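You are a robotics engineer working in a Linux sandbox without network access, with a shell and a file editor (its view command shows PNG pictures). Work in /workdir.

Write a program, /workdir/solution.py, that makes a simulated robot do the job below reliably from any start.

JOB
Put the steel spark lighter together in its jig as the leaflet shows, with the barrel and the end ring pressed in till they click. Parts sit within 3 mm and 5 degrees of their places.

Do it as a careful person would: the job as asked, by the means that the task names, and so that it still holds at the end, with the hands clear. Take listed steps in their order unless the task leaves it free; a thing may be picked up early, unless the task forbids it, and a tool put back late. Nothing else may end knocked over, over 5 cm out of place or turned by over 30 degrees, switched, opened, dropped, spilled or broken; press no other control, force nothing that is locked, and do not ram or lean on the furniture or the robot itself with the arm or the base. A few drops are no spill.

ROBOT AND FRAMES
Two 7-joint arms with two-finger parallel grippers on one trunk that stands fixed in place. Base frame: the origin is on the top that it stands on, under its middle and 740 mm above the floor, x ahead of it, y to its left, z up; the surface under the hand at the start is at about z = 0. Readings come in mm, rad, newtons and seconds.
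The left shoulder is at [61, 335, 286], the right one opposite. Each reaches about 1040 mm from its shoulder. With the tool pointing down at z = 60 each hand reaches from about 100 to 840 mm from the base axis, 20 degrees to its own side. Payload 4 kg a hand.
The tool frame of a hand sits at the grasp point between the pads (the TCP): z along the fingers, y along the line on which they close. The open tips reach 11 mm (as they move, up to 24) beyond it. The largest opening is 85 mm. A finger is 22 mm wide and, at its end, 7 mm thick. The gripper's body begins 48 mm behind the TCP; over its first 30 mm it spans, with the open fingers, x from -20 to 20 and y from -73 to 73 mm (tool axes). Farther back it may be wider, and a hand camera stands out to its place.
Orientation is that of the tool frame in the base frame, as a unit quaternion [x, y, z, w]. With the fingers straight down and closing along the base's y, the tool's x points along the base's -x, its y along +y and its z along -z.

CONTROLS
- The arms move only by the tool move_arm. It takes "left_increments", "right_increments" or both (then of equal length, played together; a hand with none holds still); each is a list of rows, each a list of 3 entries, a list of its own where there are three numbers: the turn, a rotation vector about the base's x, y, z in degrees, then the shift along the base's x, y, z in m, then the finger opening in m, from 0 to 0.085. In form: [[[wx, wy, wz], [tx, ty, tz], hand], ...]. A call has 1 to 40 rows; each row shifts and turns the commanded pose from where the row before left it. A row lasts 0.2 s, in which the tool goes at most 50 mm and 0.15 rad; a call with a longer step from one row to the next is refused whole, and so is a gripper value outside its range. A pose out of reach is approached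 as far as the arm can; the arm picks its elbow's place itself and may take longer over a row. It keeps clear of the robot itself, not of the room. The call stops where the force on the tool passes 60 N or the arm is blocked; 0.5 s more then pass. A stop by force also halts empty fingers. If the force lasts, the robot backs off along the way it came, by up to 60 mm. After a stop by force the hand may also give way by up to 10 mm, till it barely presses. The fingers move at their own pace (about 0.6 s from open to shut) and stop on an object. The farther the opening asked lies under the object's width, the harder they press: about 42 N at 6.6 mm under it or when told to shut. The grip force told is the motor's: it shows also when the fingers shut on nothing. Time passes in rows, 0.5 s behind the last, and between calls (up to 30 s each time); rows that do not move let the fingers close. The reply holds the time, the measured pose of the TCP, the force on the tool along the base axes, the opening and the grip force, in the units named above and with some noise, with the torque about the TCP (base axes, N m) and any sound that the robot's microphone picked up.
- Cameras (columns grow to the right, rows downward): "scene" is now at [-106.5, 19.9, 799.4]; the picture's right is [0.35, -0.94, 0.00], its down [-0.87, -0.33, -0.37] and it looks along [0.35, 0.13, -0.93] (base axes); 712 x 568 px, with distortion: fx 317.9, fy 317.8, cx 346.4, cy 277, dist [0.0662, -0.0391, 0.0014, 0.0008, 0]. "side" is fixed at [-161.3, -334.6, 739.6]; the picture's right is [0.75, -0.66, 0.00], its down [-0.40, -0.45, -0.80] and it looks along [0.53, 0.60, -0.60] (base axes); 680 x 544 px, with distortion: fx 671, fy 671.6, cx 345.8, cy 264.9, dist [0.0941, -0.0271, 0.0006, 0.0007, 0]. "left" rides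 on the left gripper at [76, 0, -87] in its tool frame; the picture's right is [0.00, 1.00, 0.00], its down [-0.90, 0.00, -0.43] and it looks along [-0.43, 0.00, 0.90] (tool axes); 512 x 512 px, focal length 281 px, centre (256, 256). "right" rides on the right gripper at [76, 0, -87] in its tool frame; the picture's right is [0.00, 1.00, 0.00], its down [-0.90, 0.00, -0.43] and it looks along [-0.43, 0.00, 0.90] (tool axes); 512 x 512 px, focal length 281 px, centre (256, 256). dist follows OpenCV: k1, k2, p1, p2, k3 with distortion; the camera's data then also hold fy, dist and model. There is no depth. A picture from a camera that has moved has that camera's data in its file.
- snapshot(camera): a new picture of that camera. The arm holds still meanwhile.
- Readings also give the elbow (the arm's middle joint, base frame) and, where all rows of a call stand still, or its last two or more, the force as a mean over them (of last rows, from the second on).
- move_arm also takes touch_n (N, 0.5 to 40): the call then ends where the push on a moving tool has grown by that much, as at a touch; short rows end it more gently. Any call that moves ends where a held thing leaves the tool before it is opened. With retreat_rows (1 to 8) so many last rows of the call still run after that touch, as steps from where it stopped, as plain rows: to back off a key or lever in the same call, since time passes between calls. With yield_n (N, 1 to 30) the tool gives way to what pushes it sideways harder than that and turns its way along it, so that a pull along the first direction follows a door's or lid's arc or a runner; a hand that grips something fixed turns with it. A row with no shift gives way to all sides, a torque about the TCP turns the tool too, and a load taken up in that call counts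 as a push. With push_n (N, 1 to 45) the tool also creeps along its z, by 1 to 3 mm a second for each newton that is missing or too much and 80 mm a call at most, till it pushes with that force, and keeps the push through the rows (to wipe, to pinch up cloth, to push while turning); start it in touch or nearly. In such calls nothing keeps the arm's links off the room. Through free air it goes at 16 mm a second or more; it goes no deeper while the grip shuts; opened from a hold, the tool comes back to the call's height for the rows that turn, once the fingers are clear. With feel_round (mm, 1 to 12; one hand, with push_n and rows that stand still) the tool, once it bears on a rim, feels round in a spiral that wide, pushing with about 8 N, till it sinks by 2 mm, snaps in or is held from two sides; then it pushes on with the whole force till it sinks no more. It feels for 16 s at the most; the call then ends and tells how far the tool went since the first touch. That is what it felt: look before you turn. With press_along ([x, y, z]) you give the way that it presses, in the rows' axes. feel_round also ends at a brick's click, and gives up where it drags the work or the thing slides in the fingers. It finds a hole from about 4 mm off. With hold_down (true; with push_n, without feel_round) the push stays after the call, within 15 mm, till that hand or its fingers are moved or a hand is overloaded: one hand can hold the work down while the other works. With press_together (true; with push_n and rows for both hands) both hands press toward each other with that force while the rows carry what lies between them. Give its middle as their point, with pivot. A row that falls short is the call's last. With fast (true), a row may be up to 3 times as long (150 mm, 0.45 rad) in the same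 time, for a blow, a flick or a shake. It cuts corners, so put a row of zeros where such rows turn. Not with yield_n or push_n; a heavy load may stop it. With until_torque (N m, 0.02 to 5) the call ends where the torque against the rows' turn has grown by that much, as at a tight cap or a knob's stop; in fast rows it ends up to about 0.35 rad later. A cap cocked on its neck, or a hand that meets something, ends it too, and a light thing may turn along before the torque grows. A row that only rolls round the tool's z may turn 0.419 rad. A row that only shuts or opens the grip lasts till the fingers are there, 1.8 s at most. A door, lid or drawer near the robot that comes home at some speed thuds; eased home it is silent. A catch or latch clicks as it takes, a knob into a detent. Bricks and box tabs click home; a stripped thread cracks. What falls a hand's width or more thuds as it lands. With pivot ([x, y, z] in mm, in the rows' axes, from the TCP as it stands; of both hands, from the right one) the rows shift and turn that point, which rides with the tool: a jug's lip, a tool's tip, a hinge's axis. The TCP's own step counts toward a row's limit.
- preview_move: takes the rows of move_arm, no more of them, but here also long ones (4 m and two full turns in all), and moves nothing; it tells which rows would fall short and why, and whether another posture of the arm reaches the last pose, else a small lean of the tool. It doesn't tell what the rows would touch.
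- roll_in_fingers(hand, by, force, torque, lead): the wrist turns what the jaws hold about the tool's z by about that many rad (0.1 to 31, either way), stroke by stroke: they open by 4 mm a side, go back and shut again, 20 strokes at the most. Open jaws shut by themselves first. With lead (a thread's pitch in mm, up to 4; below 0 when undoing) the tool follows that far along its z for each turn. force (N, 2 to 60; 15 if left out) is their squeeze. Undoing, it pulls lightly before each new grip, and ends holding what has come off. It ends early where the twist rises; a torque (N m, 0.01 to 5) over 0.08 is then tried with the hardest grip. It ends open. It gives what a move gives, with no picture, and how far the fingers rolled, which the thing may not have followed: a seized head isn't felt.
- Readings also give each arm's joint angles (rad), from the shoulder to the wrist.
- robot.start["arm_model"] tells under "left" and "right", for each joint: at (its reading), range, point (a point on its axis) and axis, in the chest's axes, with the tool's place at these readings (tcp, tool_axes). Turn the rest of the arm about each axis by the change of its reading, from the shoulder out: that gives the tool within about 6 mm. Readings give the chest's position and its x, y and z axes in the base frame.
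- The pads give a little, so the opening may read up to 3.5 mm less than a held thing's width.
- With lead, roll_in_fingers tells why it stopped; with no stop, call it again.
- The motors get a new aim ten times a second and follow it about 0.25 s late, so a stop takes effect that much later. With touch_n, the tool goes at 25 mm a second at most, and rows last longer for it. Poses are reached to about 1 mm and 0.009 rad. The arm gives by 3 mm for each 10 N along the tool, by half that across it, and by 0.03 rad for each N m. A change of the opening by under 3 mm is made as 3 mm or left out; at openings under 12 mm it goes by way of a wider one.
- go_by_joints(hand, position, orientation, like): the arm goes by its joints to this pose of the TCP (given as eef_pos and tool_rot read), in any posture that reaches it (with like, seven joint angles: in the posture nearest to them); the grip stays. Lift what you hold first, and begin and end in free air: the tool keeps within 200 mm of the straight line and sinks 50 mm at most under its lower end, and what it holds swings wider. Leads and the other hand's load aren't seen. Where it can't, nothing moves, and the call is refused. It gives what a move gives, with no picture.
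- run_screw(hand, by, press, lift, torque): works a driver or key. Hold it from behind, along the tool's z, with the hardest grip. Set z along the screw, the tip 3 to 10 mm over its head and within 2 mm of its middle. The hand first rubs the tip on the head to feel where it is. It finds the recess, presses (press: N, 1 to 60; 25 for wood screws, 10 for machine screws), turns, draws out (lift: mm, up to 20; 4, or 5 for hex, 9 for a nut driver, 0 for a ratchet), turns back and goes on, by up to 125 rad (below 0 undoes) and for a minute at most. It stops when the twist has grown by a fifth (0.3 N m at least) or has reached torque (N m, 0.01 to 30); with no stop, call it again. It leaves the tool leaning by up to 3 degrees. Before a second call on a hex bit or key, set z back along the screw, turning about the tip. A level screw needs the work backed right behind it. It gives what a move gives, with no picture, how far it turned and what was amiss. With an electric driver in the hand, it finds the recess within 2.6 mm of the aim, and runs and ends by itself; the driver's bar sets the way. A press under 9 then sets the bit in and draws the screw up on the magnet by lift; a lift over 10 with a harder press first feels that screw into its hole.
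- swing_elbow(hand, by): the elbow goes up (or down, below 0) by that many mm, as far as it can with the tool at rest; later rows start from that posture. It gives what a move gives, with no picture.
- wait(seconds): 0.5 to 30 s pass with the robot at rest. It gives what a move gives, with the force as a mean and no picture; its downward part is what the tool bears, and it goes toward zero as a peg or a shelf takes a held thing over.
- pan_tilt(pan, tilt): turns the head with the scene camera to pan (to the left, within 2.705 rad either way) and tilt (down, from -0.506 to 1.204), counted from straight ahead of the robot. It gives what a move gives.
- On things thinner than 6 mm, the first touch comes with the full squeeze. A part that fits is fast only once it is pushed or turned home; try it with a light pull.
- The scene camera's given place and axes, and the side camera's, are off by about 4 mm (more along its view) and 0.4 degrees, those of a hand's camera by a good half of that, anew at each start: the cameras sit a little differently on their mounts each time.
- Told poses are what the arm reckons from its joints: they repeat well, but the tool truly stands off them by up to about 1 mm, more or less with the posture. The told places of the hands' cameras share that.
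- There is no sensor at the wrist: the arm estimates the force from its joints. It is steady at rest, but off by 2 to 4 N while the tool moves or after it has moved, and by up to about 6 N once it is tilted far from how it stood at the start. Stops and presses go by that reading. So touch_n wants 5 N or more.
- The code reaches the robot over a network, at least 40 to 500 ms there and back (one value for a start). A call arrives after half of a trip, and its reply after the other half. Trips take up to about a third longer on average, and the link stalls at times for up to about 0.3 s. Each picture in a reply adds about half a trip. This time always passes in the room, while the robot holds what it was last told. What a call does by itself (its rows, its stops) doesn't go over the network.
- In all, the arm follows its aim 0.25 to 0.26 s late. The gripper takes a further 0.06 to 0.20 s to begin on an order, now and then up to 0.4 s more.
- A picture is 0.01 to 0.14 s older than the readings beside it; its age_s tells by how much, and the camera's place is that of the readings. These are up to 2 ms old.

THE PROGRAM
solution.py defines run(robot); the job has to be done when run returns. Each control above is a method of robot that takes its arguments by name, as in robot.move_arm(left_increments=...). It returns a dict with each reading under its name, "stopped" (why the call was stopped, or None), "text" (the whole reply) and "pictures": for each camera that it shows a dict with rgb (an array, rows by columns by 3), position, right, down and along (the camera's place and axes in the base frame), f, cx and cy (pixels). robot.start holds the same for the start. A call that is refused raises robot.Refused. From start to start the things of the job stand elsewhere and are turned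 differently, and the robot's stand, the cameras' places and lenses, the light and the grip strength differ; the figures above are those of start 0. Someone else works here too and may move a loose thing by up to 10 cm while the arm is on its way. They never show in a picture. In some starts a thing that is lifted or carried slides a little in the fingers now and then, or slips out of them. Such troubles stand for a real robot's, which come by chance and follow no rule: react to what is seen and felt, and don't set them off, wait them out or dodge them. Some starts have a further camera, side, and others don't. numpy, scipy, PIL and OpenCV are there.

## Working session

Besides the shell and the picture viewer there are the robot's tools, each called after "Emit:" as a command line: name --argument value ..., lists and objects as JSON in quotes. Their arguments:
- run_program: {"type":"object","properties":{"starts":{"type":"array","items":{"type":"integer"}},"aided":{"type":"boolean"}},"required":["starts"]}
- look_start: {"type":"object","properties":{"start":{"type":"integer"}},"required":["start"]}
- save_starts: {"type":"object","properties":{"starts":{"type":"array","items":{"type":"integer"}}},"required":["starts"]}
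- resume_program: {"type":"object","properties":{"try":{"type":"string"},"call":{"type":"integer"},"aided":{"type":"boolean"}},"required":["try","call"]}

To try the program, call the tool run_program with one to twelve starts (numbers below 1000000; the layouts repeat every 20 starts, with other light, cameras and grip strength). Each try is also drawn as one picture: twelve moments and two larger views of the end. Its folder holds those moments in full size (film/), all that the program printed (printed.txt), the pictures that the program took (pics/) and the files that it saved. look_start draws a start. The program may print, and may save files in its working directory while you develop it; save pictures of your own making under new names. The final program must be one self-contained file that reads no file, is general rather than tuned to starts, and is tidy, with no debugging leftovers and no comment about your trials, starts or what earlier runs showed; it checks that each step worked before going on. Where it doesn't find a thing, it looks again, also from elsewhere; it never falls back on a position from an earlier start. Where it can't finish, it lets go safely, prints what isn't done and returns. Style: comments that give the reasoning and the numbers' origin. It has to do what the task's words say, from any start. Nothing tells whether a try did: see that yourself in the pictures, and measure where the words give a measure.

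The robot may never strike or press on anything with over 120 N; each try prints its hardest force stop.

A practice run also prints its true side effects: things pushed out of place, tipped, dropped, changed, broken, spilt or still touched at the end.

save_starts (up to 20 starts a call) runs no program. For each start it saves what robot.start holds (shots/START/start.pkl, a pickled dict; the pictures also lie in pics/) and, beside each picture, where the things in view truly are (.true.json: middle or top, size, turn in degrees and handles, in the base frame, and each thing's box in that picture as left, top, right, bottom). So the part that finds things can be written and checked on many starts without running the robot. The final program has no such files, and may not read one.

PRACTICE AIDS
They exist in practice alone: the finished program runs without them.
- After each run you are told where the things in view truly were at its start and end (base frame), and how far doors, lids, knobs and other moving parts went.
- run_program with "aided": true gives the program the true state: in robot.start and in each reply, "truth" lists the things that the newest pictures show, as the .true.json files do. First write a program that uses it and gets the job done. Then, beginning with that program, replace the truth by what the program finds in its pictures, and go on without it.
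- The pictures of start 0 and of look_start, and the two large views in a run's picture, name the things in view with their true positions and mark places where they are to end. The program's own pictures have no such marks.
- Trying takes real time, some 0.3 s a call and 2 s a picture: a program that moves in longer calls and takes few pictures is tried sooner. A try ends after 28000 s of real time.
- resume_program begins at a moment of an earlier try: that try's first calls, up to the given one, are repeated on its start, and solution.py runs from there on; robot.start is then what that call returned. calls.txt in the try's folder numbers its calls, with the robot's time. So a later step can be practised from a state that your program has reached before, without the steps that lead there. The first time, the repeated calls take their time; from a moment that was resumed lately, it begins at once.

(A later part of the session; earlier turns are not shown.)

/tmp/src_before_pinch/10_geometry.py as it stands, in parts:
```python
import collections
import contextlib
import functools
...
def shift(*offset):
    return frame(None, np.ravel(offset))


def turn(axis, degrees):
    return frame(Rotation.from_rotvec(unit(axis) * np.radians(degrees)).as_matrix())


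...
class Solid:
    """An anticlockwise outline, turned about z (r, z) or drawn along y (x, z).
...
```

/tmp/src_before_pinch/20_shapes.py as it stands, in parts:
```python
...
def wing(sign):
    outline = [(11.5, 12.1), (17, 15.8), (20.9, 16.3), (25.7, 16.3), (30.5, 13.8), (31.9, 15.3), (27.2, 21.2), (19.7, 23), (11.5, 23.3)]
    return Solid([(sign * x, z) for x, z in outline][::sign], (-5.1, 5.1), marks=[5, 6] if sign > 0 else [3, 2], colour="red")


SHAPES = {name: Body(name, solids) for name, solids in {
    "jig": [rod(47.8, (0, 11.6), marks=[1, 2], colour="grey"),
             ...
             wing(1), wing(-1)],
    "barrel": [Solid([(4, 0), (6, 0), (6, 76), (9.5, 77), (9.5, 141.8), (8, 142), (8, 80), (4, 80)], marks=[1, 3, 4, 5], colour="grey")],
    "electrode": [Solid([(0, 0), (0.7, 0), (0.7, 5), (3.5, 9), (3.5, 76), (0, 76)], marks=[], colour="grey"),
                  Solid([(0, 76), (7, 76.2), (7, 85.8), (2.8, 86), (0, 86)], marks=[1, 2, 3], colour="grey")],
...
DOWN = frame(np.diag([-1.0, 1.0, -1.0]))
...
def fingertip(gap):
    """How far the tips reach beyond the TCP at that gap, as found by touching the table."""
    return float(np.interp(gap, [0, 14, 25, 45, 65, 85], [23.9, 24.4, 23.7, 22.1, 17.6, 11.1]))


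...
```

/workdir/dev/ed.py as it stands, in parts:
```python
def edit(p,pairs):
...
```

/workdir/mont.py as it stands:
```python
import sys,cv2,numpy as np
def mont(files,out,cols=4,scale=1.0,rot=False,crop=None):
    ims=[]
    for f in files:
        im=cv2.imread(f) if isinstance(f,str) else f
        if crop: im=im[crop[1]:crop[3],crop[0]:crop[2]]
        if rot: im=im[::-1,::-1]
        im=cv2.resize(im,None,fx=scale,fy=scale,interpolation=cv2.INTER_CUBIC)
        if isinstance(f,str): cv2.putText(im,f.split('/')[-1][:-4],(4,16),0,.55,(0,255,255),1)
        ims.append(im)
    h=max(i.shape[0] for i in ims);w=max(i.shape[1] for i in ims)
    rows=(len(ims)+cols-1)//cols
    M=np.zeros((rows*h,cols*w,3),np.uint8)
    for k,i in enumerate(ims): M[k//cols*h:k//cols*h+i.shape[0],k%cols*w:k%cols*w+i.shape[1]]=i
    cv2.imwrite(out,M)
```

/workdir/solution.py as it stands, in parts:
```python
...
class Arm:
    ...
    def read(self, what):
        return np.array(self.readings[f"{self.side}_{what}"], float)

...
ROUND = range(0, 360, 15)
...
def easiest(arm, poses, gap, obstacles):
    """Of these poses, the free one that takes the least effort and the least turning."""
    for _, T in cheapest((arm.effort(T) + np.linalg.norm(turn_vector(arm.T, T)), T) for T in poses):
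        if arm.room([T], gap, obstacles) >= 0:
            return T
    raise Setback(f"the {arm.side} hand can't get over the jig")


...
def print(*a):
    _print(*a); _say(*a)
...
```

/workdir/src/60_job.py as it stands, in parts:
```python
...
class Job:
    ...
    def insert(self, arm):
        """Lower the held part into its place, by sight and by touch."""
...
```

```bash
cd /workdir; sed -n 1,310p src/60_job.py
```

```text
# --------------------------------------------------------------------------
# The job
# --------------------------------------------------------------------------

# The leaflet's steps in their order. Heights are those of the part's foot over
# the foot of `base`, and follow from the parts' sizes:
#   seat     where it ends
#   mouth    where it would first meet what is already in the jig
#   gates    (thing, height) wherever it enters a close fit
#   let_go   where the fingers can open, and `lowest` where they open at the latest
Step = collections.namedtuple("Step", "base seat mouth gates let_go lowest")
STEPS = {
    "grip": Step("jig", 86, 92, [("jig", 92)], 87, 86),
    "barrel": Step("grip", -72, 24, [("grip", 5)], -67, -72),
    "electrode": Step("barrel", 4, 142, [("barrel", 142), ("barrel", 66)], 64, 56),
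    "crystal": Step("barrel", 90, 142, [("barrel", 142)], 137, 131),
    "slug": Step("barrel", 108, 142, [("barrel", 142)], 138, 134),
    "plunger": Step("barrel", 122, 142, [("barrel", 142)], 127, 123),
    "ring": Step("barrel", 134, 177, [("plunger", 168), ("barrel", 142)], 137, 134),
}
# How far (degrees) each can lean in its seat.
PLAY = {"jig": 0.1, "grip": 0.4, "barrel": 0.3, "plunger": 1.5, "ring": 2}
# These vanish in the barrel. Seen from above, the bore's share of yellow tells which one lies
# on top: 0.07 for the electrode's brass core, 0.8 for the crystal, none for the slug.
HIDDEN = {"electrode": (0.015, 0.12), "crystal": (0.2, 1), "slug": (0, 0.015)}
# These are pressed home with the fingertips: their gap (the ring's leaves the plunger free),
# how far the part stands proud if nothing pushes it, the force, and whether it clicks.
# A snap fit takes 45 N at the most; the plunger only drags in the bore, with about 9 N.
Press = collections.namedtuple("Press", "gap proud force clicks")
PRESSED = {"barrel": Press(0, 2, 45, True), "plunger": Press(0, 18, 25, False), "ring": Press(14, 2, 45, True)}
# Survey points over the board (x, and y to the hand's own side); each new try takes the next.
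SURVEYS = [(85, 150), (30, 260), (100, 50)]
# A part that is where the fit has it shows 0.45 to 0.7 of its edges.
SUPPORTED = 0.3


class Job:
    def __init__(self, robot):
        self.robot, self.readings = robot, dict(robot.start, sounds=[])
        self.world = {name: SHAPES[name].at(np.eye(4)) for name in ("table", "robot")}
        self.arms = left, right = [Arm(robot, side, self.readings, self.world) for side in ("left", "right")]
        left.other, right.other = right, left
        self.placed = []         # the parts that are in the jig
        self.worker = left       # the arm that put the last one in
        self.taken = None        # the last part taken, as it lay
        self.tried = []          # the grasps used in the present step

    # ---- Looking round

    def prepare(self):
        """Find the board, the leaflet and the jig, and learn how the hand cameras truly sit."""
        for arm in self.arms:
            # At the height of its home a hand is over the leaflet, the tallest thing on the table, and under the shelf.
            arm.rise(arm.home[2, 3] - arm.T[2, 3], 30)
        for arm in self.arms:
            arm.park()
        self.world["board"] = self.glimpse_board()
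        for attempt in range(len(SURVEYS)):
            views = self.overview(attempt)
            if self.find_furniture(views) and all(map(self.calibrate, self.arms, views)):
                for arm, view in zip(self.arms, views):
                    view.T = view.told @ arm.mount
                self.find_furniture(views, calibrated=True)
                return
        raise Setback("the board, the leaflet and the jig weren't all found")

    def glimpse_board(self):
        board = find_board([View(self.robot.start["pictures"]["scene"])])
        for pan in (0, 0.4, -0.4):
            if board is None:
                self.robot.pan_tilt(pan=pan, tilt=1.15)
                board = find_board([View(self.robot.snapshot(camera="scene")["pictures"]["scene"])])
        if board is None:
            raise Setback("the board wasn't found")
        return board

    def overview(self, attempt):
        """One picture from each hand, 430 mm up, which together show the board and all round it."""
        x, y = SURVEYS[attempt % len(SURVEYS)]
        views = []
        # A hand that holds a part goes first, so that it needn't make way and carry the part off the board.
        for arm in sorted(self.arms, key=lambda arm: arm.load is None):
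            T = stance(self.world["board"].foot + (x, y * arm.sign, 0), 430, 0, 90)
            if arm.sign * (T - arm.other.T)[1, 3] < 280:
                arm.other.park()
            arm.opening = 0 if arm.load else 85
            arm.travel(T)
            views.append(arm.look())
        return views

    def find_furniture(self, views, calibrated=False):
        world = self.world
        board = find_board(views) or world["board"]
        leaflet = find_leaflet(views, board)
        if leaflet is None:
            return False
        flat = looseness((5, 5, 0.1), (0.01, 0.01, 1))
        camera = looseness(0.5, 0.1) if calibrated else looseness((2, 2, 3), 0.3)
        fit(views, [(board, flat), (leaflet, flat)], [([view], camera) for view in views], width=8)
        world.update(board=board, leaflet=leaflet, wall=SHAPES["wall"].at(leaflet.T))
        world.update({name: SHAPES[name].at(board.T @ shift(place)) for name, place in RACKED.items()})
        return calibrated or self.find(views, "jig")

    def calibrate(self, arm, overview):
        """Fit the camera's mount to pictures of the jig from three sides, where its errors show differently."""
        arm.other.park()
        jig, views = self.upright("jig"), [overview]
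        overview.T = overview.told @ arm.mount
        for side in (-1, 0, 1):
            arm.travel(stance(jig.foot + 50 * Z, 250, heading(jig.foot - arm.shoulder) + 110 * side, 68, aside=33 * side))
            views.append(arm.look())
        fit(views, [(jig, looseness((5, 5, 0.1), 0.05))], [(views, looseness((2, 2, 3), 0.3))], width=8)
        if min(Trace(view, jig, [], 2).support() for view in views) < SUPPORTED:
            return False
        arm.mount, self.world["jig"] = inv(overview.told) @ overview.T, jig
        return True

    def loose(self):
        held = [arm.load.name for arm in self.arms if arm.load]
        return [name for name in STEPS if name not in self.placed + held]

    def find(self, views, name, avoid=()):
        """Bring the thing up to date: where it was, else anywhere. It is forgotten if it isn't seen."""
        old = self.world.pop(name, None)
        score, body = track(views, old, self.world) if old else (0, None)
        if score < (FOUND if name in RACKED else LIKELY):
            score, body = max((score, body), search(views, name, self.world, avoid=avoid), key=lambda found: found[0])
        if score > FOUND:
            self.world[name] = body
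        return score > FOUND

    def survey(self, needed=(), avoid=()):
        """Find the jig and the loose parts; look from elsewhere while a needed one is missing.

        `avoid` lists places at which the needed parts are known not to be.
        """
        # Big things first: each one that is found explains its own patch of colour.
        names = ["jig"] + sorted(self.loose(), key=lambda name: -np.ptp(SHAPES[name].corners, axis=0).max())
        jig = self.world["jig"]
        for attempt in range(len(SURVEYS)):
            views = self.overview(attempt)
            names = [name for name in names if not self.find(views, name, avoid if name in needed else ())]
            if not set(names) & {"jig", *needed}:
                break
        moved = (self.world.setdefault("jig", jig).foot - jig.foot) * (1, 1, 0)
        for name in set(self.placed) - set(HIDDEN):
            self.world[name].T = shift(moved) @ self.world[name].T

    def inspect(self, name):
        """Measure the part from near by. Returns the arm that looked, or None if the part isn't found."""
        mistaken = []
        for attempt in range(4):
            if attempt or name not in self.world:
                self.survey([name], mistaken)
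            if name not in self.world:
                break
            old = self.world[name]
            arm, poses = close_views(self.arms, old)
            arm.other.park()
            arm.opening, views = 85, []
            for T in poses:
                arm.travel(T)
                views.append(arm.look())
            score, body = track(views, old, self.world)
            if score < (FOUND if name in RACKED else SURE):
                score, body = max((score, body), search(views, name, self.world, old.middle), key=lambda found: found[0])
            if score > FOUND:
                self.world[name] = body
                if attempt or self.neighbours_stayed(views, body):
                    return arm
            else:
                # From afar a shadow can pass for a black part; it mustn't do so twice.
                mistaken.append(self.world.pop(name).middle)
        return None

    def neighbours_stayed(self, views, body):
        """Check those parts that are near enough to have been put in the fingers' way."""
        for name in set(self.loose()) & set(self.world) - {body.name}:
            old = self.world[name]
            screens = [b for b in self.world.values() if b.name not in (name, "board", "table")]
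            clear = [view for view in views if view.sees(old.corners, screens + view.screens).all()]
            if clear and np.linalg.norm((old.middle - body.middle)[:2]) < 170:
                if track(clear, old, self.world)[0] < FOUND - 0.2:
                    return False
        return True

    # ---- Places in the jig

    def level(self, name):
        """The height from which the part's step is counted."""
        return self.world[STEPS[name].base].foot[2]

    def height(self, body):
        return body.foot[2] - self.level(body.name)

    def upright(self, name):
        """The jig or a part in it, righted and at its proper height."""
        body = self.world[name]
        T = about(body.middle, swing(body.axis, Z)) @ body.T
        T[2, 3] = ground(self.world, body.foot, name) if name == "jig" else self.level(name) + STEPS[name].seat
        return body.at(T)

    def opening(self, thing):
        """Where the thing takes the next part: at its top, but the grip at the hole in its floor."""
        return self.world[thing].foot if thing == "grip" else self.world[thing].top

    def seat(self, name, height, spin=0):
        """The part's pose at that height over its place; the grip's wings lie along the board."""
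        x, y, _ = self.opening(STEPS[name].base)
        return shift(x, y, self.level(name) + height) @ turn(Z, heading(self.world["board"].T[:3, 1]) + spin)

    def seats(self, name):
        return [self.seat(name, STEPS[name].let_go, spin) for spin in ((0, 180) if name == "grip" else ROUND)]

    def wing_error(self, grip):
        return wrap(heading(grip.T[:3, 0]) - heading(self.world["board"].T[:3, 1]), 180)

    # ---- Taking a part

    def direct_grasp(self, arms, body):
        """The best grasp that both takes the part as it lies and puts it in."""
        step = STEPS[body.name]
        return choose_grasp(arms, body, HANDLES[body.name], frames(body), lambda load: self.seats(body.name),
                            step.mouth + HOVER - step.let_go, self.tried)

    def fetch(self, name):
        """Take the part with a grasp that can put it in; where there is none, first set it down better."""
        for _ in range(4):
            arm = self.inspect(name)
            if not arm:
                raise Setback(f"the {name} wasn't found")
            arms, body = [arm, arm.other], self.world[name]
            if grasp := self.direct_grasp(arms, body):
                self.pick(grasp)
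                return grasp.arm
            spots = free_spots(self.world, name)
            for handles, poses, way in ways_to_move(body):
                if grasp := choose_grasp(arms, body, handles, poses, lambda load: rests(load, spots, way), 40, self.tried):
                    self.pick(grasp)
                    self.set_down(grasp.arm, [way])
                    break
            else:
                break
        raise Setback(f"no grasp reaches the {name}")

    def pick(self, grasp):
        arm, body = grasp.arm, self.world[grasp.load.name]
        self.tried.append(grasp)
        arm.other.park()
        arm.opening = grasp.opening
        height = hover_height(body, grasp.T, grasp.opening)
        arm.travel(shift(0, 0, height) @ grasp.T)
        # One more look: the part may have been moved, and this arm has errors of its own.
        score, seen = track([arm.look()], body, self.world, looseness((2, 2, 0.3), (0.5, 0.5, 3)))
        if score < FOUND - 0.1 or np.linalg.norm(seen.middle - body.middle) > 5:
            raise Setback(f"the {body.name} is no longer where it was")
        goal = shift((seen.middle - body.middle) * (1, 1, 0)) @ grasp.T
        arm.slide(shift(0, 0, height - HOVER + 4) @ goal, 8)
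        if not arm.slide(goal, 3, touch_n=7) and arm.T[2, 3] > goal[2, 3] + 2:
            raise Setback(f"the fingers met something over the {body.name}")
        arm.set_fingers(0)
        arm.handle = grasp.handle
        if not arm.holds():
            raise Setback(f"the fingers didn't close on the {body.name}")
        # The pads have centred the part; along them it is where the hand happened to stop.
        arm.load = body.at(shift((inv(arm.T) @ goal)[:3, 3] * (1, 0, 1)) @ grasp.load.T)
        self.taken = self.world.pop(body.name)
        # The rack's holes are 45 mm deep.
        arm.rise(60 if body.name in RACKED else 20, 6)

    def set_down(self, arm, ways):
        """Set the held part on the board, if possible so that the next grasp can put it in."""
        load = arm.load
        spots = free_spots(self.world, load.name)
        puts = itertools.chain(*(free_puts(arm, load, arm.width, rests(load, spots, way), 40) for way in ways))
        poses = [T for _, T in itertools.islice(puts, 15)]
        if not poses:
            raise Setback(f"there is no place to set the {load.name} down")
        T = next((T for T in poses if self.direct_grasp(self.arms, load.at(T @ load.T))), poses[0])
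        # A part has to get out of the hand even if the other arm is stuck.
        with contextlib.suppress(Setback):
            arm.other.park()
        arm.travel(shift(0, 0, 25) @ T)
        if arm.slide(shift(0, 0, 10) @ T, 3, touch_n=6):
            arm.slide(shift(0, 0, -1) @ T, 1.2, touch_n=5)
        self.world[load.name] = self.let_go(arm)

    def let_go(self, arm):
        """Open the fingers and lift them off the part, which is returned as it was let go."""
        body, arm.load = arm.held, None
        arm.set_fingers(min(arm.width + 12, 85))
        arm.rise(hover_height(body, arm.T, arm.opening) + 10, 8)
        return body

    # ---- Putting a part in

    def watch(self, arm, aim, poses):
        """Bring the other hand to where it sees this one at those poses from the side."""
        arm.other.opening = 85
        for T in itertools.islice(side_views(arm.other, aim, poses), 8):
            with contextlib.suppress(NoWay):
                return arm.other.travel(T)
        raise Setback("the other hand can't get a view of the jig")

    def sight(self, arm, fresh=None, first=False):
        """Fit what is in the jig and in the hand to a picture from each hand. Returns their supports by name.

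        A part and its hole show in the same pictures, so the cameras' and the arms'
```

```bash
cd /workdir; sed -n 311,600p src/60_job.py; cat dev/hooks.py dev/rec.py dev/ed.py
```

```text
        errors drop out of the offset between them. `fresh` names a part whose height
        is in question; `first` says that the held one may have shifted since it was seen.
        """
        views = [arm.look(), arm.other.look()]
        arm.check_hold()
        cameras = [(views[:1], looseness(0.7, 0.15)), (views[1:], looseness(1.5, 0.3))]
        known, sought = [], []
        for name in ["jig"] + [name for name in self.placed if name not in (*HIDDEN, fresh)]:
            self.world[name] = self.upright(name)
            known.append((self.world[name], looseness((1, 1, 0.1 if name == "jig" else 0.6), (PLAY[name], PLAY[name], 3))))
        if fresh:
            sought.append((self.world[fresh], looseness((0.8, 0.8, 3), (PLAY[fresh], PLAY[fresh], 3))))
        fixed = [body for body in self.world.values() if body.name not in ("jig", *self.placed, fresh)]
        fit(views, known, cameras, fixed + [body for body, _ in sought] + ([arm.held] if arm.load else []), width=6)
        if arm.load:
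            # The pads leave a part free to slide along them and to swing about their line.
            prior = looseness(*(((3, 0.8, 3), (0.7, 2, 4)) if first else ((0.8, 0.6, 1.5), (0.2, 0.3, 1))), arm.T)
            sought.append((rehold(views, arm.held, arm.T, list(self.world.values()), prior) if first else arm.held, prior))
        bodies = [body for body, _ in known + sought]
        supports = fit(views, known + sought, cameras, fixed, width=4 if first or fresh else 3)
        if arm.load:
            arm.load = arm.load.at(inv(arm.T) @ bodies[-1].T)
        return {body.name: support for body, support in zip(bodies, supports)}

    def aligned(self, arm, thing, height):
        """The tool pose that holds the part upright at that height, in line with the thing's opening."""
        held = arm.held
        righted = swing(held.axis, Z)
        if held.name == "grip":
            righted = turn(Z, -self.wing_error(held.at(righted @ held.T))) @ righted
        return shift(*self.opening(thing)[:2], self.level(held.name) + height) @ righted @ shift(-held.foot) @ arm.T

    def carry_over(self, arm):
        """Bring the held part over the jig, and the other hand beside it."""
        name = arm.load.name
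        step = STEPS[name]
        lift = step.mouth + HOVER - step.let_go
        # The other hand watches most easily from 65 degrees to its own side of straight ahead.
        easy = turn(Z, 65 * arm.other.sign)[:3, 0]
        puts = cheapest((cost + blindness(arm.load, T, easy), T)
                        for cost, T in free_puts(arm, arm.load, arm.width, self.seats(name), lift))
        aim, ways = self.world[step.base].top, [[T, shift(0, 0, lift) @ T] for _, T in puts]
        poses = next((poses for poses in ways if next(side_views(arm.other, aim, poses), None) is not None), None)
        if not poses:
            raise Setback(f"the {name} can't be put in as it is held")
        arm.other.park()
        arm.travel(poses[-1])
        self.watch(arm, aim, poses)

    def insert(self, arm):
        """Lower the held part into its place, by sight and by touch."""
        name = arm.load.name
        step = STEPS[name]
        for _ in range(3):
            supports = self.sight(arm, first=True)
            if min(supports[name], supports[step.base]) < SUPPORTED:
                raise Setback(f"the {name} or the {step.base} doesn't show where it should")
            arm.slide(self.aligned(arm, step.gates[0][0], step.mouth + 8), 5, touch_n=6)
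            if all(any(self.pass_gate(arm, *gate) for _ in range(2)) for gate in step.gates):
                return
            arm.rise(step.mouth + HOVER - self.height(arm.held), 6)
        raise Setback(f"the {name} didn't go in")

    def pass_gate(self, arm, thing, gate):
        """Line the part up just over a close fit and lower it through. False if it doesn't get in."""
        name = arm.load.name
        step = STEPS[name]
        for _ in range(3):
            if abs(self.height(arm.held) - gate - 7) > 2.5:
                arm.slide(self.aligned(arm, thing, gate + 7), 4, touch_n=7)
            self.sight(arm)
            here = self.aligned(arm, thing, gate + 7)
            if np.linalg.norm((here - arm.T)[:2, 3]) < 1.5:
                break
            arm.slide(here, 2, touch_n=7)
        near = self.aligned(arm, thing, gate + 1.5)
        arm.slide(near, 2, touch_n=6)
        if self.height(arm.held) > gate + 3:
            return False
        arm.settle(near, apply(inv(near), self.opening(thing)), 0.45)
        if (thing, gate) != step.gates[-1]:
            arm.slide(self.aligned(arm, thing, gate - 7), 1.2, touch_n=6)
            return self.height(arm.held) < gate - 4
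        # As deep as the fingertips allow, so that the part has little way to fall.
        poses = [self.aligned(arm, thing, height) for height in np.arange(step.let_go, step.lowest - 0.1, -0.5)]
        free = np.cumprod(clearances(poses, hand_points(arm.width), self.world.values(), 1) >= 0)
        goal, through = poses[max(0, free.sum() - 1)], self.aligned(arm, thing, gate - 4)
        # Rows of 1.2 mm keep a touch under 10 N, less than makes a part slide in the fingers.
        legs = [(through, 1.2), (shift(0, 0, 6) @ goal, 3)] if through[2, 3] > goal[2, 3] + 10 else []
        all(arm.slide(T, mm, touch_n=18 if name == "plunger" else 6) for T, mm in legs + [(goal, 1.2)])
        if name == "plunger":
            # It drags in the bore. Once it is in it stays in, since drawing it back would lift the lighter.
            self.sight(arm, first=True)
            return self.height(arm.held) < gate - 2
        if self.height(arm.held) > step.let_go + 1.8:
            return False
        # A short part can tip over the rim without any force to speak of.
        return name not in HIDDEN or (self.sight(arm)[name] > SUPPORTED
                                      and np.linalg.norm((arm.held.top - self.opening(thing))[:2]) < 2.5)

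    def put_in(self, name):
        """One step of the leaflet, up to the check that the part is where it should be."""
        arm = self.worker = next((arm for arm in self.arms if arm.load), None) or self.fetch(name)
        self.readings["sounds"].clear()
        self.carry_over(arm)
        if not (self.drop_in if name in HIDDEN else self.set_in)(arm, name):
            raise Setback(f"the {name} didn't end in its place")
        self.placed.append(name)

    def set_in(self, arm, name):
        """Put in a part that stays in sight. True if it is seen to sit there."""
        proud = PRESSED[name].proud if name in PRESSED else 0
        try:
            self.insert(arm)
            height = self.height(arm.held)
        except Slip:
            # What slips out over its hole may well fall into it.
            height = STEPS[name].seat + proud
        self.let_go(arm)
        self.world[name] = SHAPES[name].at(self.seat(name, height))
        return self.sits(arm, name, proud + 2.5)

    def drop_in(self, arm, name):
        """Let a part fall into the barrel. True if it is neither felt over the mouth nor seen elsewhere."""
        step = STEPS[name]
        for _ in range(3):
            with contextlib.suppress(Slip):
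                self.insert(arm)
            # Pinch again just over the rim: a part that hangs there stops the fingers and is held anew.
            load, T = arm.load, self.aligned(arm, "barrel", step.let_go + 1)
            arm.load = None
            arm.set_fingers(arm.width + 12)
            arm.slide(T, 3, touch_n=6)
            arm.set_fingers(arm.width - 4)
            if arm.read("finger_gap") < arm.width - 2:
                arm.rise(HOVER + 10, 8)
                # A part that is nowhere round the jig is in the barrel, even if the light doesn't show it there.
                return self.shows_in_barrel(arm, name) or not self.inspect(name)
            arm.set_fingers(0)
            arm.load = load
            arm.rise(step.mouth + HOVER - step.let_go, 6)
        return False

    def sits(self, arm, name, within):
        """Whether the pictures show the part upright and that near (mm) to its height.

        The plunger's lean is left out: the bore and the ring's hole keep it under 4 degrees.
        """
        support, body = self.sight(arm, fresh=name)[name], self.world[name]
        return (support > SUPPORTED and abs(self.height(body) - STEPS[name].seat) < within
                and (name == "plunger" or body.tilt < 4) and (name != "grip" or abs(self.wing_error(body)) < 2.5))

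    def shows_in_barrel(self, arm, name):
        """Look straight down the bore, from as near as the fingertips allow."""
        arm.other.park()
        arm.opening, barrel = 85, self.world["barrel"]
        arm.travel(easiest(arm, [stance(barrel.top, 135, azimuth, 90) for azimuth in ROUND], 85, arm.obstacles()))
        view = arm.look()
        bore = view.cover([Body("bore", [rod(7, (-1, 0))], shift(barrel.top))])
        return HIDDEN[name][0] <= cv2.mean(view.colours["yellow"], bore)[0] <= HIDDEN[name][1]

    # ---- Pressing a part home, and setting the wings right

    def stand_by(self, name, gap):
        """Have the working hand wait upright over the part, with the other one watching.

        Returns the tool pose with the fingertips on the part, and how far over that they are clear of the plunger.
        """
        arm = self.worker
        rise = self.world["plunger" if name == "ring" else name].top[2] - self.world[name].top[2] + 8
        obstacles = [b for b in arm.obstacles(name, arm.other.home) if b.name != "plunger"]
        T = easiest(arm, [shift(self.world[name].top + fingertip(gap) * Z) @ turn(Z, spin) @ DOWN for spin in ROUND], gap, obstacles)
        waiting = shift(0, 0, rise + HOVER) @ T
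        if np.linalg.norm(turn_vector(arm.T, T)) > 0.15 or np.linalg.norm((arm.T - waiting)[:3, 3]) > 40:
            arm.other.park()
            arm.opening = 36
            arm.travel(waiting)
            self.watch(arm, self.world[name].top, [T, waiting])
            if not self.sits(arm, name, PRESSED[name].proud + 2.5):
                raise Setback(f"the {name} doesn't show in its place")
        return frame(T[:3, :3], self.world[name].top + fingertip(gap) * Z), rise

    def press_home(self, name):
        """Press the part down with the fingertips, and check its height and its click."""
        arm, (gap, _, force, clicks) = self.worker, PRESSED[name]
        T, rise = self.stand_by(name, gap)
        arm.opening = gap
        arm.slide(shift(0, 0, rise) @ T, 6, rest=2)
        arm.slide(shift(0, 0, 4) @ T, 3, touch_n=6)
        if arm.T[2, 3] < T[2, 3] + 6:
            arm.slide(shift(0, 0, -6) @ T, 1.2, touch_n=6)
            arm.play([], rest=12, push_n=force)
            if clicks and not self.heard_click():
                # The force may read 4 N high; 4 mm more add 7 N, which keeps under the arm's stop at 60 N.
                arm.rise(-4, 1)
            # The fingertips tell the part's height to half a millimetre.
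            self.world[name].T = shift(0, 0, (arm.T - T)[2, 3]) @ self.world[name].T
        # After a push the aim lies up to 30 mm deep.
        arm.rise(30, 6)
        arm.opening = 36
        arm.slide(shift(0, 0, rise + HOVER) @ T, 8)
        if not self.sits(arm, name, 2.5) or clicks and not self.heard_click():
            raise Setback(f"the {name} isn't home after pressing")

    def heard_click(self):
        return any("snap" in sound or "click" in sound for sound in self.readings["sounds"])

    def straighten(self, name):
        """The lighter turns freely in its jig. If the wings have come off their line, turn it back by its ring."""
        arm, (T, rise) = self.worker, self.stand_by("ring", 25)
        if self.sight(arm, fresh=name)[name] < SUPPORTED:
            raise Setback(f"the {name} doesn't show in its place")
        error = self.wing_error(self.world[name])
        if abs(error) > 2:
            hold = shift(0, 0, -9) @ T
            arm.slide(shift(0, 0, rise) @ T, 8)
            arm.slide(hold, 3, touch_n=7)
            arm.set_fingers(0)
            arm.slide(hold @ turn(Z, error), rest=2)
            arm.set_fingers(36)
            arm.rise(rise + HOVER + 9, 8)
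            self.world[name].T = self.world[name].T @ turn(Z, -error)
            if not self.sits(arm, name, 2.5):
                raise Setback("the wings are still off their line")

    # ---- The whole job

    def get_clear(self):
        """Lift both hands out of the work, and let go of what is pinched but not held."""
        for arm in self.arms:
            if arm.load and not arm.holds():
                # Its old place is the first at which it will be sought.
                arm.load, self.world[self.taken.name] = None, self.taken
            if arm.opening == 0 and not arm.load:
                arm.set_fingers(min(arm.gap + 12, 85))
        for arm in self.arms:
            # The longest part needs the hand at 300 mm to be clear of the jig; far out the arm can't get as high.
            lifts = [z for z in range(0, int(300 - arm.T[2, 3]), 10) if arm.strain(shift(0, 0, z) @ arm.T) < 1.1]
            arm.rise(max(lifts, default=0), 12)

    def unload(self):
        for arm in self.arms:
            if arm.load:
                self.set_down(arm, [way for _, _, way in ways_to_move(self.taken)])

    def persist(self, action, name):
        """Try a step up to eight times, each from a fresh survey. A hold that has failed twice is given up."""
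        self.tried = []
        for attempt in range(8):
            try:
                if attempt:
                    self.get_clear()
                    self.survey()
                if attempt % 2 == 0:
                    self.unload()
                return action(name)
            except (Setback, self.robot.Refused) as setback:
                print(f"Setback with the {name}: {setback}.")
        raise Setback(f"the {name} couldn't be put in its place")

    def work(self):
        self.prepare()
        self.survey(self.loose())
        for name in STEPS:
            self.persist(self.put_in, name)
            if name in PRESSED:
                self.persist(self.press_home, name)
        self.persist(self.straighten, "grip")
        # The plunger rests on the hidden parts, so its height vouches for them.
        amiss = [name for name in STEPS if name not in HIDDEN and not self.sits(self.worker, name, 3)]
        if amiss:
            raise Setback(f"the last pictures don't show the {' and the '.join(amiss)} in place")

    def finish(self):
        """Put down what is still held, and take the hands away."""
        for action in [self.get_clear, self.unload, self.get_clear] + [arm.park for arm in self.arms]:
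            try:
                action()
            except (Setback, self.robot.Refused) as setback:
                print(f"While clearing away: {setback}.")


def run(robot):
    job = Job(robot)
    try:
        job.work()
        print("The lighter is put together, and the barrel and the ring have clicked.")
    except (Setback, robot.Refused) as setback:
        print(f"Not done: {setback}. Not in the jig: {', '.join(n for n in STEPS if n not in job.placed) or 'nothing'}.")
    job.finish()
VERB = 1
VIEWS = []
def _wrap(cls, name, after):
    f = getattr(cls, name)
    def g(self, *a, **k):
        n = len(VIEWS); r = f(self, *a, **k); after(self, r, VIEWS[n:], *a, **k); return r
    setattr(cls, name, g)
def _say(*a):
    with open('trace.txt', 'a') as f: _print('#%d t%.0f' % (R.n, R.clock), *a, file=f)
_print = print
def print(*a):
    _print(*a); _say(*a)
def _log(job, tag, views):
    LOG.append(('scene', tag, R.n, [_v(v) for v in views], [_b(b) for b in job.world.values()], [_b(a.load.at(a.T @ a.load.T)) for a in job.arms if a.load], dict(R.truth)))
def _err(b):
    o = R.truth.get(b.name)
    return '' if not o else 'e%s/%d' % ((b.middle - o['centre']).round(1), o['tilt'])
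_wrap(Arm, 'look', lambda s, r, v: VIEWS.append(r))
def _sight(job, r, views, arm, fresh=None, first=0):
    _log(job, 'sight', views)
    n = arm.load.name if arm.load else fresh or job.placed[-1]
    b = arm.load.at(arm.T @ arm.load.T) if arm.load else job.world.get(n)
    if b is None: return _say('sight', r)
    ref = job.world['jig' if n == 'grip' else 'grip' if n == 'barrel' else 'barrel']
    at = ref.top if n != 'barrel' else ref.foot
    p = apply(b.T, (0, 0, 76 if n == 'electrode' else 0))
    if VERB > 1 or not arm.load: _say(' sight', n, 'h %.1f' % job.height(b), 'off', (p - at)[:2], 'tilt %.1f' % b.tilt, 'wing %.1f' % job.wing_error(b if n == 'grip' else job.world['grip']), 'sup', np.array(list(r.values())), _err(b))
_wrap(Job, 'sight', _sight)
_wrap(Job, 'inspect', lambda j, r, v, n: _say('inspect', n, 'NOT FOUND') if not r else (_log(j, 'inspect ' + n, v[-2:]), _say('inspect', n, r.side, j.world[n].middle.round(0), 'tilt %.0f' % j.world[n].tilt, _err(j.world[n]))))
_wrap(Job, 'survey', lambda j, r, v, *a: (_log(j, 'survey', v), _say('survey', len(v), 'missing', [n for n in j.loose() if n not in j.world])))
_wrap(Job, 'pick', lambda j, r, v, g: (_log(j, 'pick', v), _say(' pick', g.arm.side, 'cost %.1f lean %.0f pitch %.0f gap %.1f' % (g.cost, angle(g.T[:3, 2], -Z), angle(g.load.axis, -Z), g.arm.read('finger_gap')))))
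_wrap(Job, 'pass_gate', lambda j, r, v, arm, *a: _say(' gate', a, r, 'h %.1f' % j.height(arm.held), 'F', arm.read('force'), 'looks', len(v) // 2))
_wrap(Job, 'press_home', lambda j, r, v, n: _say(' press', n, j.readings['sounds']))
_wrap(Job, 'shows_in_barrel', lambda j, r, v, a, n: (_log(j, 'installed ' + n, v[-1:]), _say(' bore', n, r, '%.3f' % cv2.mean(v[-1].colours['yellow'], v[-1].cover([Body('b', [rod(7, (-1, 0))], shift(j.world['barrel'].top))]))[0])))
_wrap(Job, 'set_down', lambda j, r, v, a, w: _say(' set down', a.side, [x.__name__ for x in w], 'F', a.read('force')))
_wrap(Job, 'straighten', lambda j, r, v, n: _say(' straighten looks', len(v) // 2, 'wing %.1f' % j.wing_error(j.world['grip'])))


# ---- dev recorder ----
import pickle as _pk, traceback as _tb, time as _tm
np.set_printoptions(precision=2, suppress=True, linewidth=200)
LOG = []
class _Rec:
    def __init__(s, r): s._r = r; s.start = r.start; s.Refused = r.Refused; s.n = 0; s.truth = {}; s.clock = 0; s.upd(r.start)
    def upd(s, rep):
        for o in rep.get('truth') or []: s.truth[o['name'].split()[-1]] = o
        s.clock = rep.get('clock', s.clock)
    def __getattr__(s, name):
        f = getattr(s._r, name)
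        def g(**k):
            s.n += 1
            rep = f(**k); s.upd(rep)
            for c, p in (rep.get('pictures') or {}).items(): p['n'] = (s.n, c)
            LOG.append(('call', s.n, name, k, {a: b for a, b in rep.items() if a != 'pictures'}))
            odd = [l[:110] for l in rep['text'].split('\n') if (l.startswith(('heard', 'stopped in')) or 'out of reach' in l) and 'as was asked' not in l and 'snap' not in l]
            if odd: print('   #%d t=%.0f' % (s.n, s.clock), odd)
            if s.n % 25 == 0: _pk.dump(LOG, open('log.pkl', 'wb'))
            return rep
        return g
_vinit = View.__init__
def _vi(self, picture, *a, **k):
    _vinit(self, picture, *a, **k); self.n = picture.get('n')
View.__init__ = _vi
def _b(b): return (b.name, b.T.copy(), len(b.solids), 2 * b.solids[0].low[1] if b.name == 'hand' else 0)
def _v(v): return dict(n=v.n, T=v.T.copy(), told=v.told, screens=[_b(b) for b in v.screens if b.name != 'link'])
_run = run
def run(robot):
    global R
    R = _Rec(robot)
    for c, p in robot.start['pictures'].items(): p['n'] = (0, c)
    try: _run(R)
    except Exception: print(_tb.format_exc())
    print('END t=%.0f calls=%d cpu=%.0f' % (R.clock, R.n, _tm.process_time()))
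    _pk.dump(LOG, open('log.pkl', 'wb'))
def edit(p,pairs):
    s=open(p).read()
    for a,b in pairs:
        if isinstance(a,tuple):
            i=s.index(a[0]); j=s.index(a[1],i); s=s[:i]+b+s[j:]
        else:
            assert s.count(a)==1,(s.count(a),a); s=s.replace(a,b)
    open(p,'w').write(s)
```

```bash
cd /workdir; ls runs | tail -30; ls dev; cat dev/ut.py; cat t29.py; awk 'length>130{print FILENAME": "FNR": "length}' src/*.py
```

```text
024_start100
024_start106
024_start110
024_start112
024_start113
024_start115
025_start130
025_start132
026_start120
026_start126
026_start130
026_start133
027_start126
027_start133
028_start115
028_start120
029_start108
029_start114
030_start101
030_start107
031_start110
031_start133
032_start102
032_start104
033_start105
033_start116
034_start118
034_start119
035_start118
035_start67
base.py
collect.py
ed.py
hooks.py
rec.py
twist.py
ut.py
import glob,json,pickle,sys
import numpy as np,cv2
from mont import mont
np.set_printoptions(precision=2,suppress=True,linewidth=170)
def load_src(upto='99'):
    import types
    m=types.ModuleType('S'); src=''.join(open(f).read() for f in sorted(glob.glob('/workdir/src/*.py')) if f.split('/')[-1][:2]<=upto)
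    open('/tmp/S.py','w').write(src); exec(compile(src,'/tmp/S.py','exec'),m.__dict__); return m
def pic(path):
    d=json.load(open(path[:-4]+'.json')); d['rgb']=cv2.imread(path)[:,:,::-1].copy(); return d
def overlay(S,view,bodies,tag='',size=420,margin=10,fixed=(),rot=True,plain=False,centre=None,half=None):
    P=np.vstack([view.project(b.skin(5)) for b in bodies]); c=(P.min(0)+P.max(0))/2; h=(P.max(0)-P.min(0)).max()/2+margin
    if centre is not None: c=np.array(centre,float)
    if half is not None: h=half
    s=size/(2*h); M=np.array([[s,0,size/2-s*c[0]],[0,s,size/2-s*c[1]]])
    if rot: M=-M+[[0,0,size],[0,0,size]]
    im=cv2.warpAffine(np.ascontiguousarray(view.rgb[:,:,::-1]),M,(size,size),flags=cv2.INTER_CUBIC)
    im=(255*(im.clip(0,255)/255)**0.7).astype(np.uint8)
    if not plain:
      for b in bodies:
        t=S.Trace(view,b,[o for o in list(bodies)+list(fixed) if o is not b],2)
        if not t.count: continue
        m=t.match(np.zeros(t.count),.8).max(1)
        for p,w in zip(t.pixels@M[:,:2].T+M[:,2],m):
            cv2.circle(im,tuple(np.round(p*8).astype(int)),8,(0,255,0) if w>.35 else (255,0,255),-1,cv2.LINE_AA,3)
    cv2.putText(im,tag,(3,13),0,.45,(0,255,255),1)
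    return im
class Run:
    def __init__(s,S,d):
        s.S=S; s.d=d if d.startswith('runs') else sorted(glob.glob(f'runs/*{d}'))[-1]; s.L=pickle.load(open(s.d+'/log.pkl','rb'))
        ns=[e[1] for e in s.L if e[0]=='call' and e[2]=='snapshot']
        fs=[f for f in sorted(glob.glob(s.d+'/pics/*.png'),key=lambda f:int(f.split('/')[-1].split('_')[0])) if '/000_' not in f]
        s.files=dict(zip(ns,fs)); s.truth=([e[1] for e in s.L if e[0]=='truth'] or [None])[-1]
    def file(s,n): return s.files[n[0]] if n[0] else f'{s.d}/pics/000_{n[1]}.png'
    def body(s,b):
        S=s.S
        if b[0]=='hand': return S.Body('hand',S.hand_shape(int(round(b[3]))).solids[:b[2]],b[1])
        return S.SHAPES[b[0]].at(b[1].copy())
    def view(s,v):
        V=s.S.View(pic(s.file(v['n'])),screens=[s.body(b) for b in v['screens']]); V.T=v['T'].copy(); V.n=v['n']; return V
    def shots(s,tag,side=None): return [s.view(e[3]) for e in s.L if e[0]=='shot' and e[1]==tag and side in(None,e[2])]
def tomo(S,pairs,rs,zs,vis=True):
    """mean oriented edge strength on circles (r,z) of bodies; pairs=(view,body)"""
    a=np.linspace(0,2*np.pi,48,endpoint=False); Z,Rr,A=np.meshgrid(zs,rs,a,indexing='ij')
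    P=np.stack([Rr*np.cos(A),Rr*np.sin(A),Z],-1).reshape(-1,3); Tn=np.stack([-np.sin(A),np.cos(A),0*A],-1).reshape(-1,3)
    acc=0
    for v,b in pairs:
        p=v.project(S.apply(b.T,P)); t=S.unit(v.project(S.apply(b.T,P+.1*Tn))-p)
        g=p.reshape(len(zs),-1,2); gx,gy=(S.sample(s,g).reshape(-1,3) for s in v.slopes); lev=S.sample(v.level,g).reshape(-1)
        ac=np.linalg.norm(-gx*t[:,1:]+gy*t[:,:1],axis=1)/lev; al=np.linalg.norm(gx*t[:,:1]+gy*t[:,1:],axis=1)/lev
        acc=acc+np.sqrt(np.maximum(ac-al,0)).reshape(len(zs),len(rs),-1).mean(2)
    return acc/len(pairs)
def tomoimg(S,pairs,name,rr,zr,step=.2,px=24):
    rs=np.arange(*rr,step); zs=np.arange(*zr,step); m=tomo(S,pairs,rs,zs)
    from scipy.ndimage import maximum_filter
    pk=np.argwhere((m==maximum_filter(m,7))&(m>m.min()+.3*(m.max()-m.min())))
    print(name,'peaks',[(round(float(rs[j]),1),round(float(zs[i]),1),round(float(m[i,j]),2)) for i,j in sorted(pk,key=lambda q:-m[q[0],q[1]])[:9]])
    im=cv2.applyColorMap((255*(m-m.min())/(m.max()-m.min())).astype(np.uint8)[::-1],cv2.COLORMAP_INFERNO); im=cv2.resize(im,None,fx=px*step,fy=px*step,interpolation=cv2.INTER_CUBIC)
    for so in S.SHAPES[name].solids:
        if not so.y: cv2.polylines(im,[np.round(np.c_[(so.outline[:,0]-rs[0]+step/2)*px,(zs[-1]+step/2-so.outline[:,1])*px]).astype(np.int32)],True,(0,255,0),1)
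    cv2.putText(im,name,(3,13),0,.45,(255,255,255),1); return im
def calibrated(S,R,side):
    J=np.array(R.truth['jig']['centre'])*[1,1,0]+[0,0,11]
    V=R.shots('calib',side)+R.shots('survey',side); jig=S.SHAPES['jig'].at(S.shift(J+[2,-2,0]))
    s=S.fit(V,[(jig,S.looseness((5,5,.1),.05))],[(V,S.looseness((2,2,3),.3))],width=8)
    return S.inv(V[0].told)@V[0].T,jig,V,s[0],J
DATA=sorted(glob.glob('runs/009*')+glob.glob('runs/010*'))
def state(S,R,n):
    """A Job as it stood after call n (world from the last scene logged)."""
    class Rb: pass
    r=Rb(); r.start={}
    for e in R.L:
        if e[0]=='call' and e[1]<=n: r.start.update(e[4])
    J=S.Job(r); sc=[e for e in R.L if e[0]=='scene' and e[2]<=n][-1]
    for b in sc[4]: J.world[b[0]]=R.body(b)
    return J
def why(S,arm,goal):
    start=arm.aim; roll=arm.posture(start)[2]; joint=arm.sign*np.degrees(arm.read("joint angles")[6])
    swung=S.frame((S.swing(start[:3,2],goal[:3,2])@start)[:3,:3],goal[:3,3])
    spin=arm.posture(goal)[2]-(joint+S.wrap(roll-joint)+S.wrap(arm.posture(swung)[2]-roll))
    print('start',start[:3,3],'z',start[:3,2],'goal',goal[:3,3],'z',goal[:3,2],'spin %.0f roll %.0f joint %.0f -> %.0f'%(spin,roll,joint,arm.posture(goal)[2]))
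    top=max(start[2,3],goal[2,3])
    for h in [None]+list(np.arange(top,max(top,420)+1,20)):
        A,B=(T if h is None else S.shift(0,0,h-T[2,3])@T for T in (start,goal)); ac=[A]+S.eased(A,B,spin,15)
        bad={b.name:round(float(arm.room(ac,85,[b],arm.load)),1) for b in arm.obstacles() if arm.room(ac,85,[b],arm.load)<11}
        st=[arm.strain(T) for T in ac]; i=int(np.argmax(st)); T=ac[i]; e,w,r=arm.posture(T)
        print(h,'strain %.2f at %d/%d span %.0f bend %.0f roll %.0f tw %.0f'%(st[i],i,len(ac),np.linalg.norm(w-arm.shoulder),S.angle(w-e,T[:3,2]),r,S.angle(np.cross(e-arm.shoulder,w-e),np.cross(w-e,T[:3,2]))),bad)
"""random drop poses: t29.py seed n [names]"""
from t9 import *
import itertools,os
def dropped(J,n,rng):
    w=J.world; b=w[n]; sh=S.SHAPES[n]
    others=[o for k,o in w.items() if k not in (n,'table')]
    for _ in range(200):
        mode=rng.choice(['lie','lie','lie','stand','flip'] if n not in S.RACKED else ['lie'])
        if mode=='flip' and n not in('ring','grip'): continue
        h=rng.uniform(0,360); R=S.turn(S.Z,h)@{'lie':S.turn(S.X,90),'stand':np.eye(4),'flip':S.turn(S.X,180)}[mode]
        p=b.middle+np.r_[rng.normal(0,25,2),0]
        def at(p):
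            o=sh.at(R); g=S.ground(w,p); return sh.at(S.shift(p[0]-o.middle[0],p[1]-o.middle[1],g-o.corners[:,2].min())@R)
        def hit(o): sk=o.skin(3); return min(q.distance(sk,1).min() for q in others)<-0.05
        o=at(p)
        if hit(o) or o.middle[2]>45: continue
        if mode=='lie':
            d=S.unit(np.cross(o.axis,S.Z))
            for k in range(int(rng.uniform(0,80))):
                o2=at(o.middle+d)
                if hit(o2) or o2.middle[2]>o.middle[2]+1:
                    if o2.middle[2]<o.middle[2]-1:
                        o2=at(o.middle+d*16)
                        if not hit(o2): o=o2; continue
                    break
                o=o2
        return o,mode
def job(a):
    seed,n=a; rng=np.random.default_rng(seed); i=int(rng.choice([k for k in range(20) if k not in (1,3,7,10)])); J=setup(i); w=J.world
    for m,st in S.STEPS.items():
        if m==n: break
        w.pop(m)
        if m not in S.HIDDEN: w[m]=S.SHAPES[m].at(J.seat(m,st.seat))
    b,mode=dropped(J,n,rng); w[n]=b; t=time.time(); A=J.arms
    l=S.apply(S.inv(w['leaflet'].T),b.middle)[0]; q=S.apply(S.inv(w['board'].T),b.middle)
    out=f'{seed} L{i} {n} {mode} h{S.heading(b.axis)%180:.0f} board {q.round(0)} leaf {l:.0f}:'
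    for rnd in range(4):
        b=w[n]
        if J.direct_grasp(A,b): out+=' direct'; break
        sp=S.free_spots(w,n)
        for H,P,way in S.ways_to_move(b):
            g=S.choose_grasp(A,b,H,P,lambda l:S.rests(l,sp,way),40,[])
            if g: break
        if not g: out+=' NONE'; break
        out+=f' {way.__name__}({g.cost:.1f},w{g.handle.width})'; del w[n]
        Ts=[T for c,T in itertools.islice(S.free_puts(g.arm,g.load,g.handle.width,S.rests(g.load,sp,way),40),15)]
        T=next((T for T in Ts if J.direct_grasp(A,g.load.at(T@g.load.T))),Ts[0]); w[n]=g.load.at(T@g.load.T)
    else: out+=' LOOP'
    return out+f' t{time.time()-t:.0f}'
if __name__=='__main__':
    s0,n=map(int,sys.argv[1:3]); names=sys.argv[3:] or list(S.STEPS)
    for o in Pool(2).imap(job,[(s0+k,names[k%len(names)]) for k in range(n)]): print(o,flush=True)
src/20_shapes.py: 9: 136
src/20_shapes.py: 18: 137
src/60_job.py: 482: 133
```

```bash
cd /workdir; cat > /tmp/e.py <<'EOF'
import sys; sys.path.insert(0,'dev')
from ed import edit
edit('src/10_geometry.py',[("import collections\n",'''"""Put the steel spark lighter together in its jig, in the order of the leaflet:
grip, barrel (pressed till it clicks), electrode, crystal, slug, plunger, and
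end ring (pressed till it clicks).

Things are found by their colour and measured by fitting their shapes to the
edges in the hand cameras' pictures. One hand takes a part and lowers it into its
place while the other watches from the side. Each step is checked by sight, touch
and sound; one that hasn't worked is tried again from a fresh look round.
"""

import collections
''')])
edit('src/20_shapes.py',[
("""    outline = [(11.5, 12.1), (17, 15.8), (20.9, 16.3), (25.7, 16.3), (30.5, 13.8), (31.9, 15.3), (27.2, 21.2), (19.7, 23), (11.5, 23.3)]
    return Solid([(sign * x, z) for x, z in outline][::sign], (-5.1, 5.1), marks=[5, 6] if sign > 0 else [3, 2], colour="red")
""","""    outline = [(11.5, 12.1), (17, 15.8), (20.9, 16.3), (25.7, 16.3), (30.5, 13.8),
               (31.9, 15.3), (27.2, 21.2), (19.7, 23), (11.5, 23.3)]
    return Solid([(sign * x, z) for x, z in outline][::sign], (-5.1, 5.1),
                 marks=[5, 6] if sign > 0 else [3, 2], colour="red")
"""),
("""(8, 80), (4, 80)], marks=[1, 3, 4, 5], colour="grey")],""","""(8, 80), (4, 80)],
                     marks=[1, 3, 4, 5], colour="grey")],"""),
])
edit('src/60_job.py',[
("""        T = easiest(arm, [shift(self.world[name].top + fingertip(gap) * Z) @ turn(Z, spin) @ DOWN for spin in ROUND], gap, obstacles)
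""","""        touching = shift(self.world[name].top + fingertip(gap) * Z)
        T = easiest(arm, [touching @ turn(Z, spin) @ DOWN for spin in ROUND], gap, obstacles)
""")])
EOF
python /tmp/e.py; cat src/*.py > solution.py; python -m py_compile solution.py; python -m pyflakes solution.py 2>&1 | head; awk 'length>120{print FILENAME": "FNR": "length}' src/*.py | wc -l
python - <<'EOF'
import ast,re
s=open('/workdir/solution.py').read(); t=ast.parse(s)
names=set()
for n in ast.walk(t):
    if isinstance(n,(ast.FunctionDef,ast.ClassDef)): names.add(n.name)
for n in t.body:
    if isinstance(n,ast.Assign):
        for x in ast.walk(n.targets[0]):
            if isinstance(x,ast.Name): names.add(x.id)
print('unused:',[n for n in names if len(re.findall(r'\b'+n+r'\b',s))<2])
for f in ast.walk(t):
    if isinstance(f,ast.FunctionDef):
        used={x.id for x in ast.walk(f) if isinstance(x,ast.Name) and isinstance(x.ctx,ast.Load)}
        st={x.id for x in ast.walk(f) if isinstance(x,ast.Name) and isinstance(x.ctx,ast.Store)}|{a.arg for a in f.args.args}
        u=st-used-{'_','self'}
        if u: print(f.name,u)
EOF
```

```text
python3.13: No module named pyflakes
21
unused: []
standing {'load'}
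```

Emit:
run_program --starts '[200,203]' --aided false

```text
start 200: the program ran to its end; ended at 716 s after 338 calls; force stops 0; side effects: none; picture: runs/036_start200/film.png
truly, at the start (base frame, mm): finger grip middle [256.0, 320.0, 23.0], turned 69.0 degrees; long electrode middle [367.0, 278.0, 54.0], turned -90.0 degrees; piezo crystal middle [212.0, 205.0, 20.0], turned -91.0 degrees; striker slug middle [419.0, 83.0, 18.0], turned 100.0 degrees; push plunger middle [439.0, -81.0, 26.0], turned 89.0 degrees; steel barrel middle [367.0, 218.0, 82.0], turned -90.0 degrees; end ring middle [265.0, 197.0, 17.0], turned -124.0 degrees; upright jig middle [315.0, 120.0, 57.0], turned -90.0 degrees; spark lighter leaflet middle [565.0, 120.0, 133.0], turned -90.0 degrees; spark lighter board middle [305.0, 120.0, 28.0], turned -90.0 degrees
truly, at the end (base frame, mm): finger grip middle [315.0, 121.0, 109.0], turned 90.0 degrees; long electrode middle [315.0, 121.0, 72.0], turned -131.0 degrees; piezo crystal middle [315.0, 122.0, 124.0], turned -111.0 degrees; striker slug middle [315.0, 121.0, 140.0], turned 118.0 degrees; push plunger middle [316.0, 121.0, 173.0], turned 108.0 degrees; steel barrel middle [315.0, 121.0, 96.0], turned -135.0 degrees; end ring middle [315.0, 121.0, 165.0], turned -138.0 degrees
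Setback with the grip: the grip is no longer where it was.
The lighter is put together, and the barrel and the ring have clicked.

start 203: the program ran to its end; ended at 692 s after 353 calls; force stops 0; side effects: none; picture: runs/036_start203/film.png
truly, at the start (base frame, mm): finger grip middle [494.0, 193.0, 12.0], turned -90.0 degrees; long electrode middle [418.0, 178.0, 54.0], turned -90.0 degrees; piezo crystal middle [290.0, 9.0, 20.0], turned -53.0 degrees; striker slug middle [343.0, -188.0, 18.0], turned 151.0 degrees; push plunger middle [439.0, -173.0, 37.0], turned -172.0 degrees; steel barrel middle [417.0, 118.0, 82.0], turned -90.0 degrees; end ring middle [367.0, 118.0, 17.0], turned 92.0 degrees; upright jig middle [365.0, 20.0, 57.0], turned -90.0 degrees; spark lighter leaflet middle [603.0, 50.0, 133.0], turned -90.0 degrees; spark lighter board middle [355.0, 20.0, 28.0], turned -90.0 degrees
truly, at the end (base frame, mm): finger grip middle [366.0, 20.0, 109.0], turned 90.0 degrees; long electrode middle [366.0, 20.0, 72.0], turned -128.0 degrees; piezo crystal middle [365.0, 21.0, 124.0], turned -33.0 degrees; striker slug middle [365.0, 20.0, 140.0], turned 162.0 degrees; push plunger middle [366.0, 20.0, 173.0], turned -126.0 degrees; steel barrel middle [366.0, 20.0, 96.0], turned -76.0 degrees; end ring middle [366.0, 20.0, 165.0], turned 145.0 degrees
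The lighter is put together, and the barrel and the ring have clicked.
```

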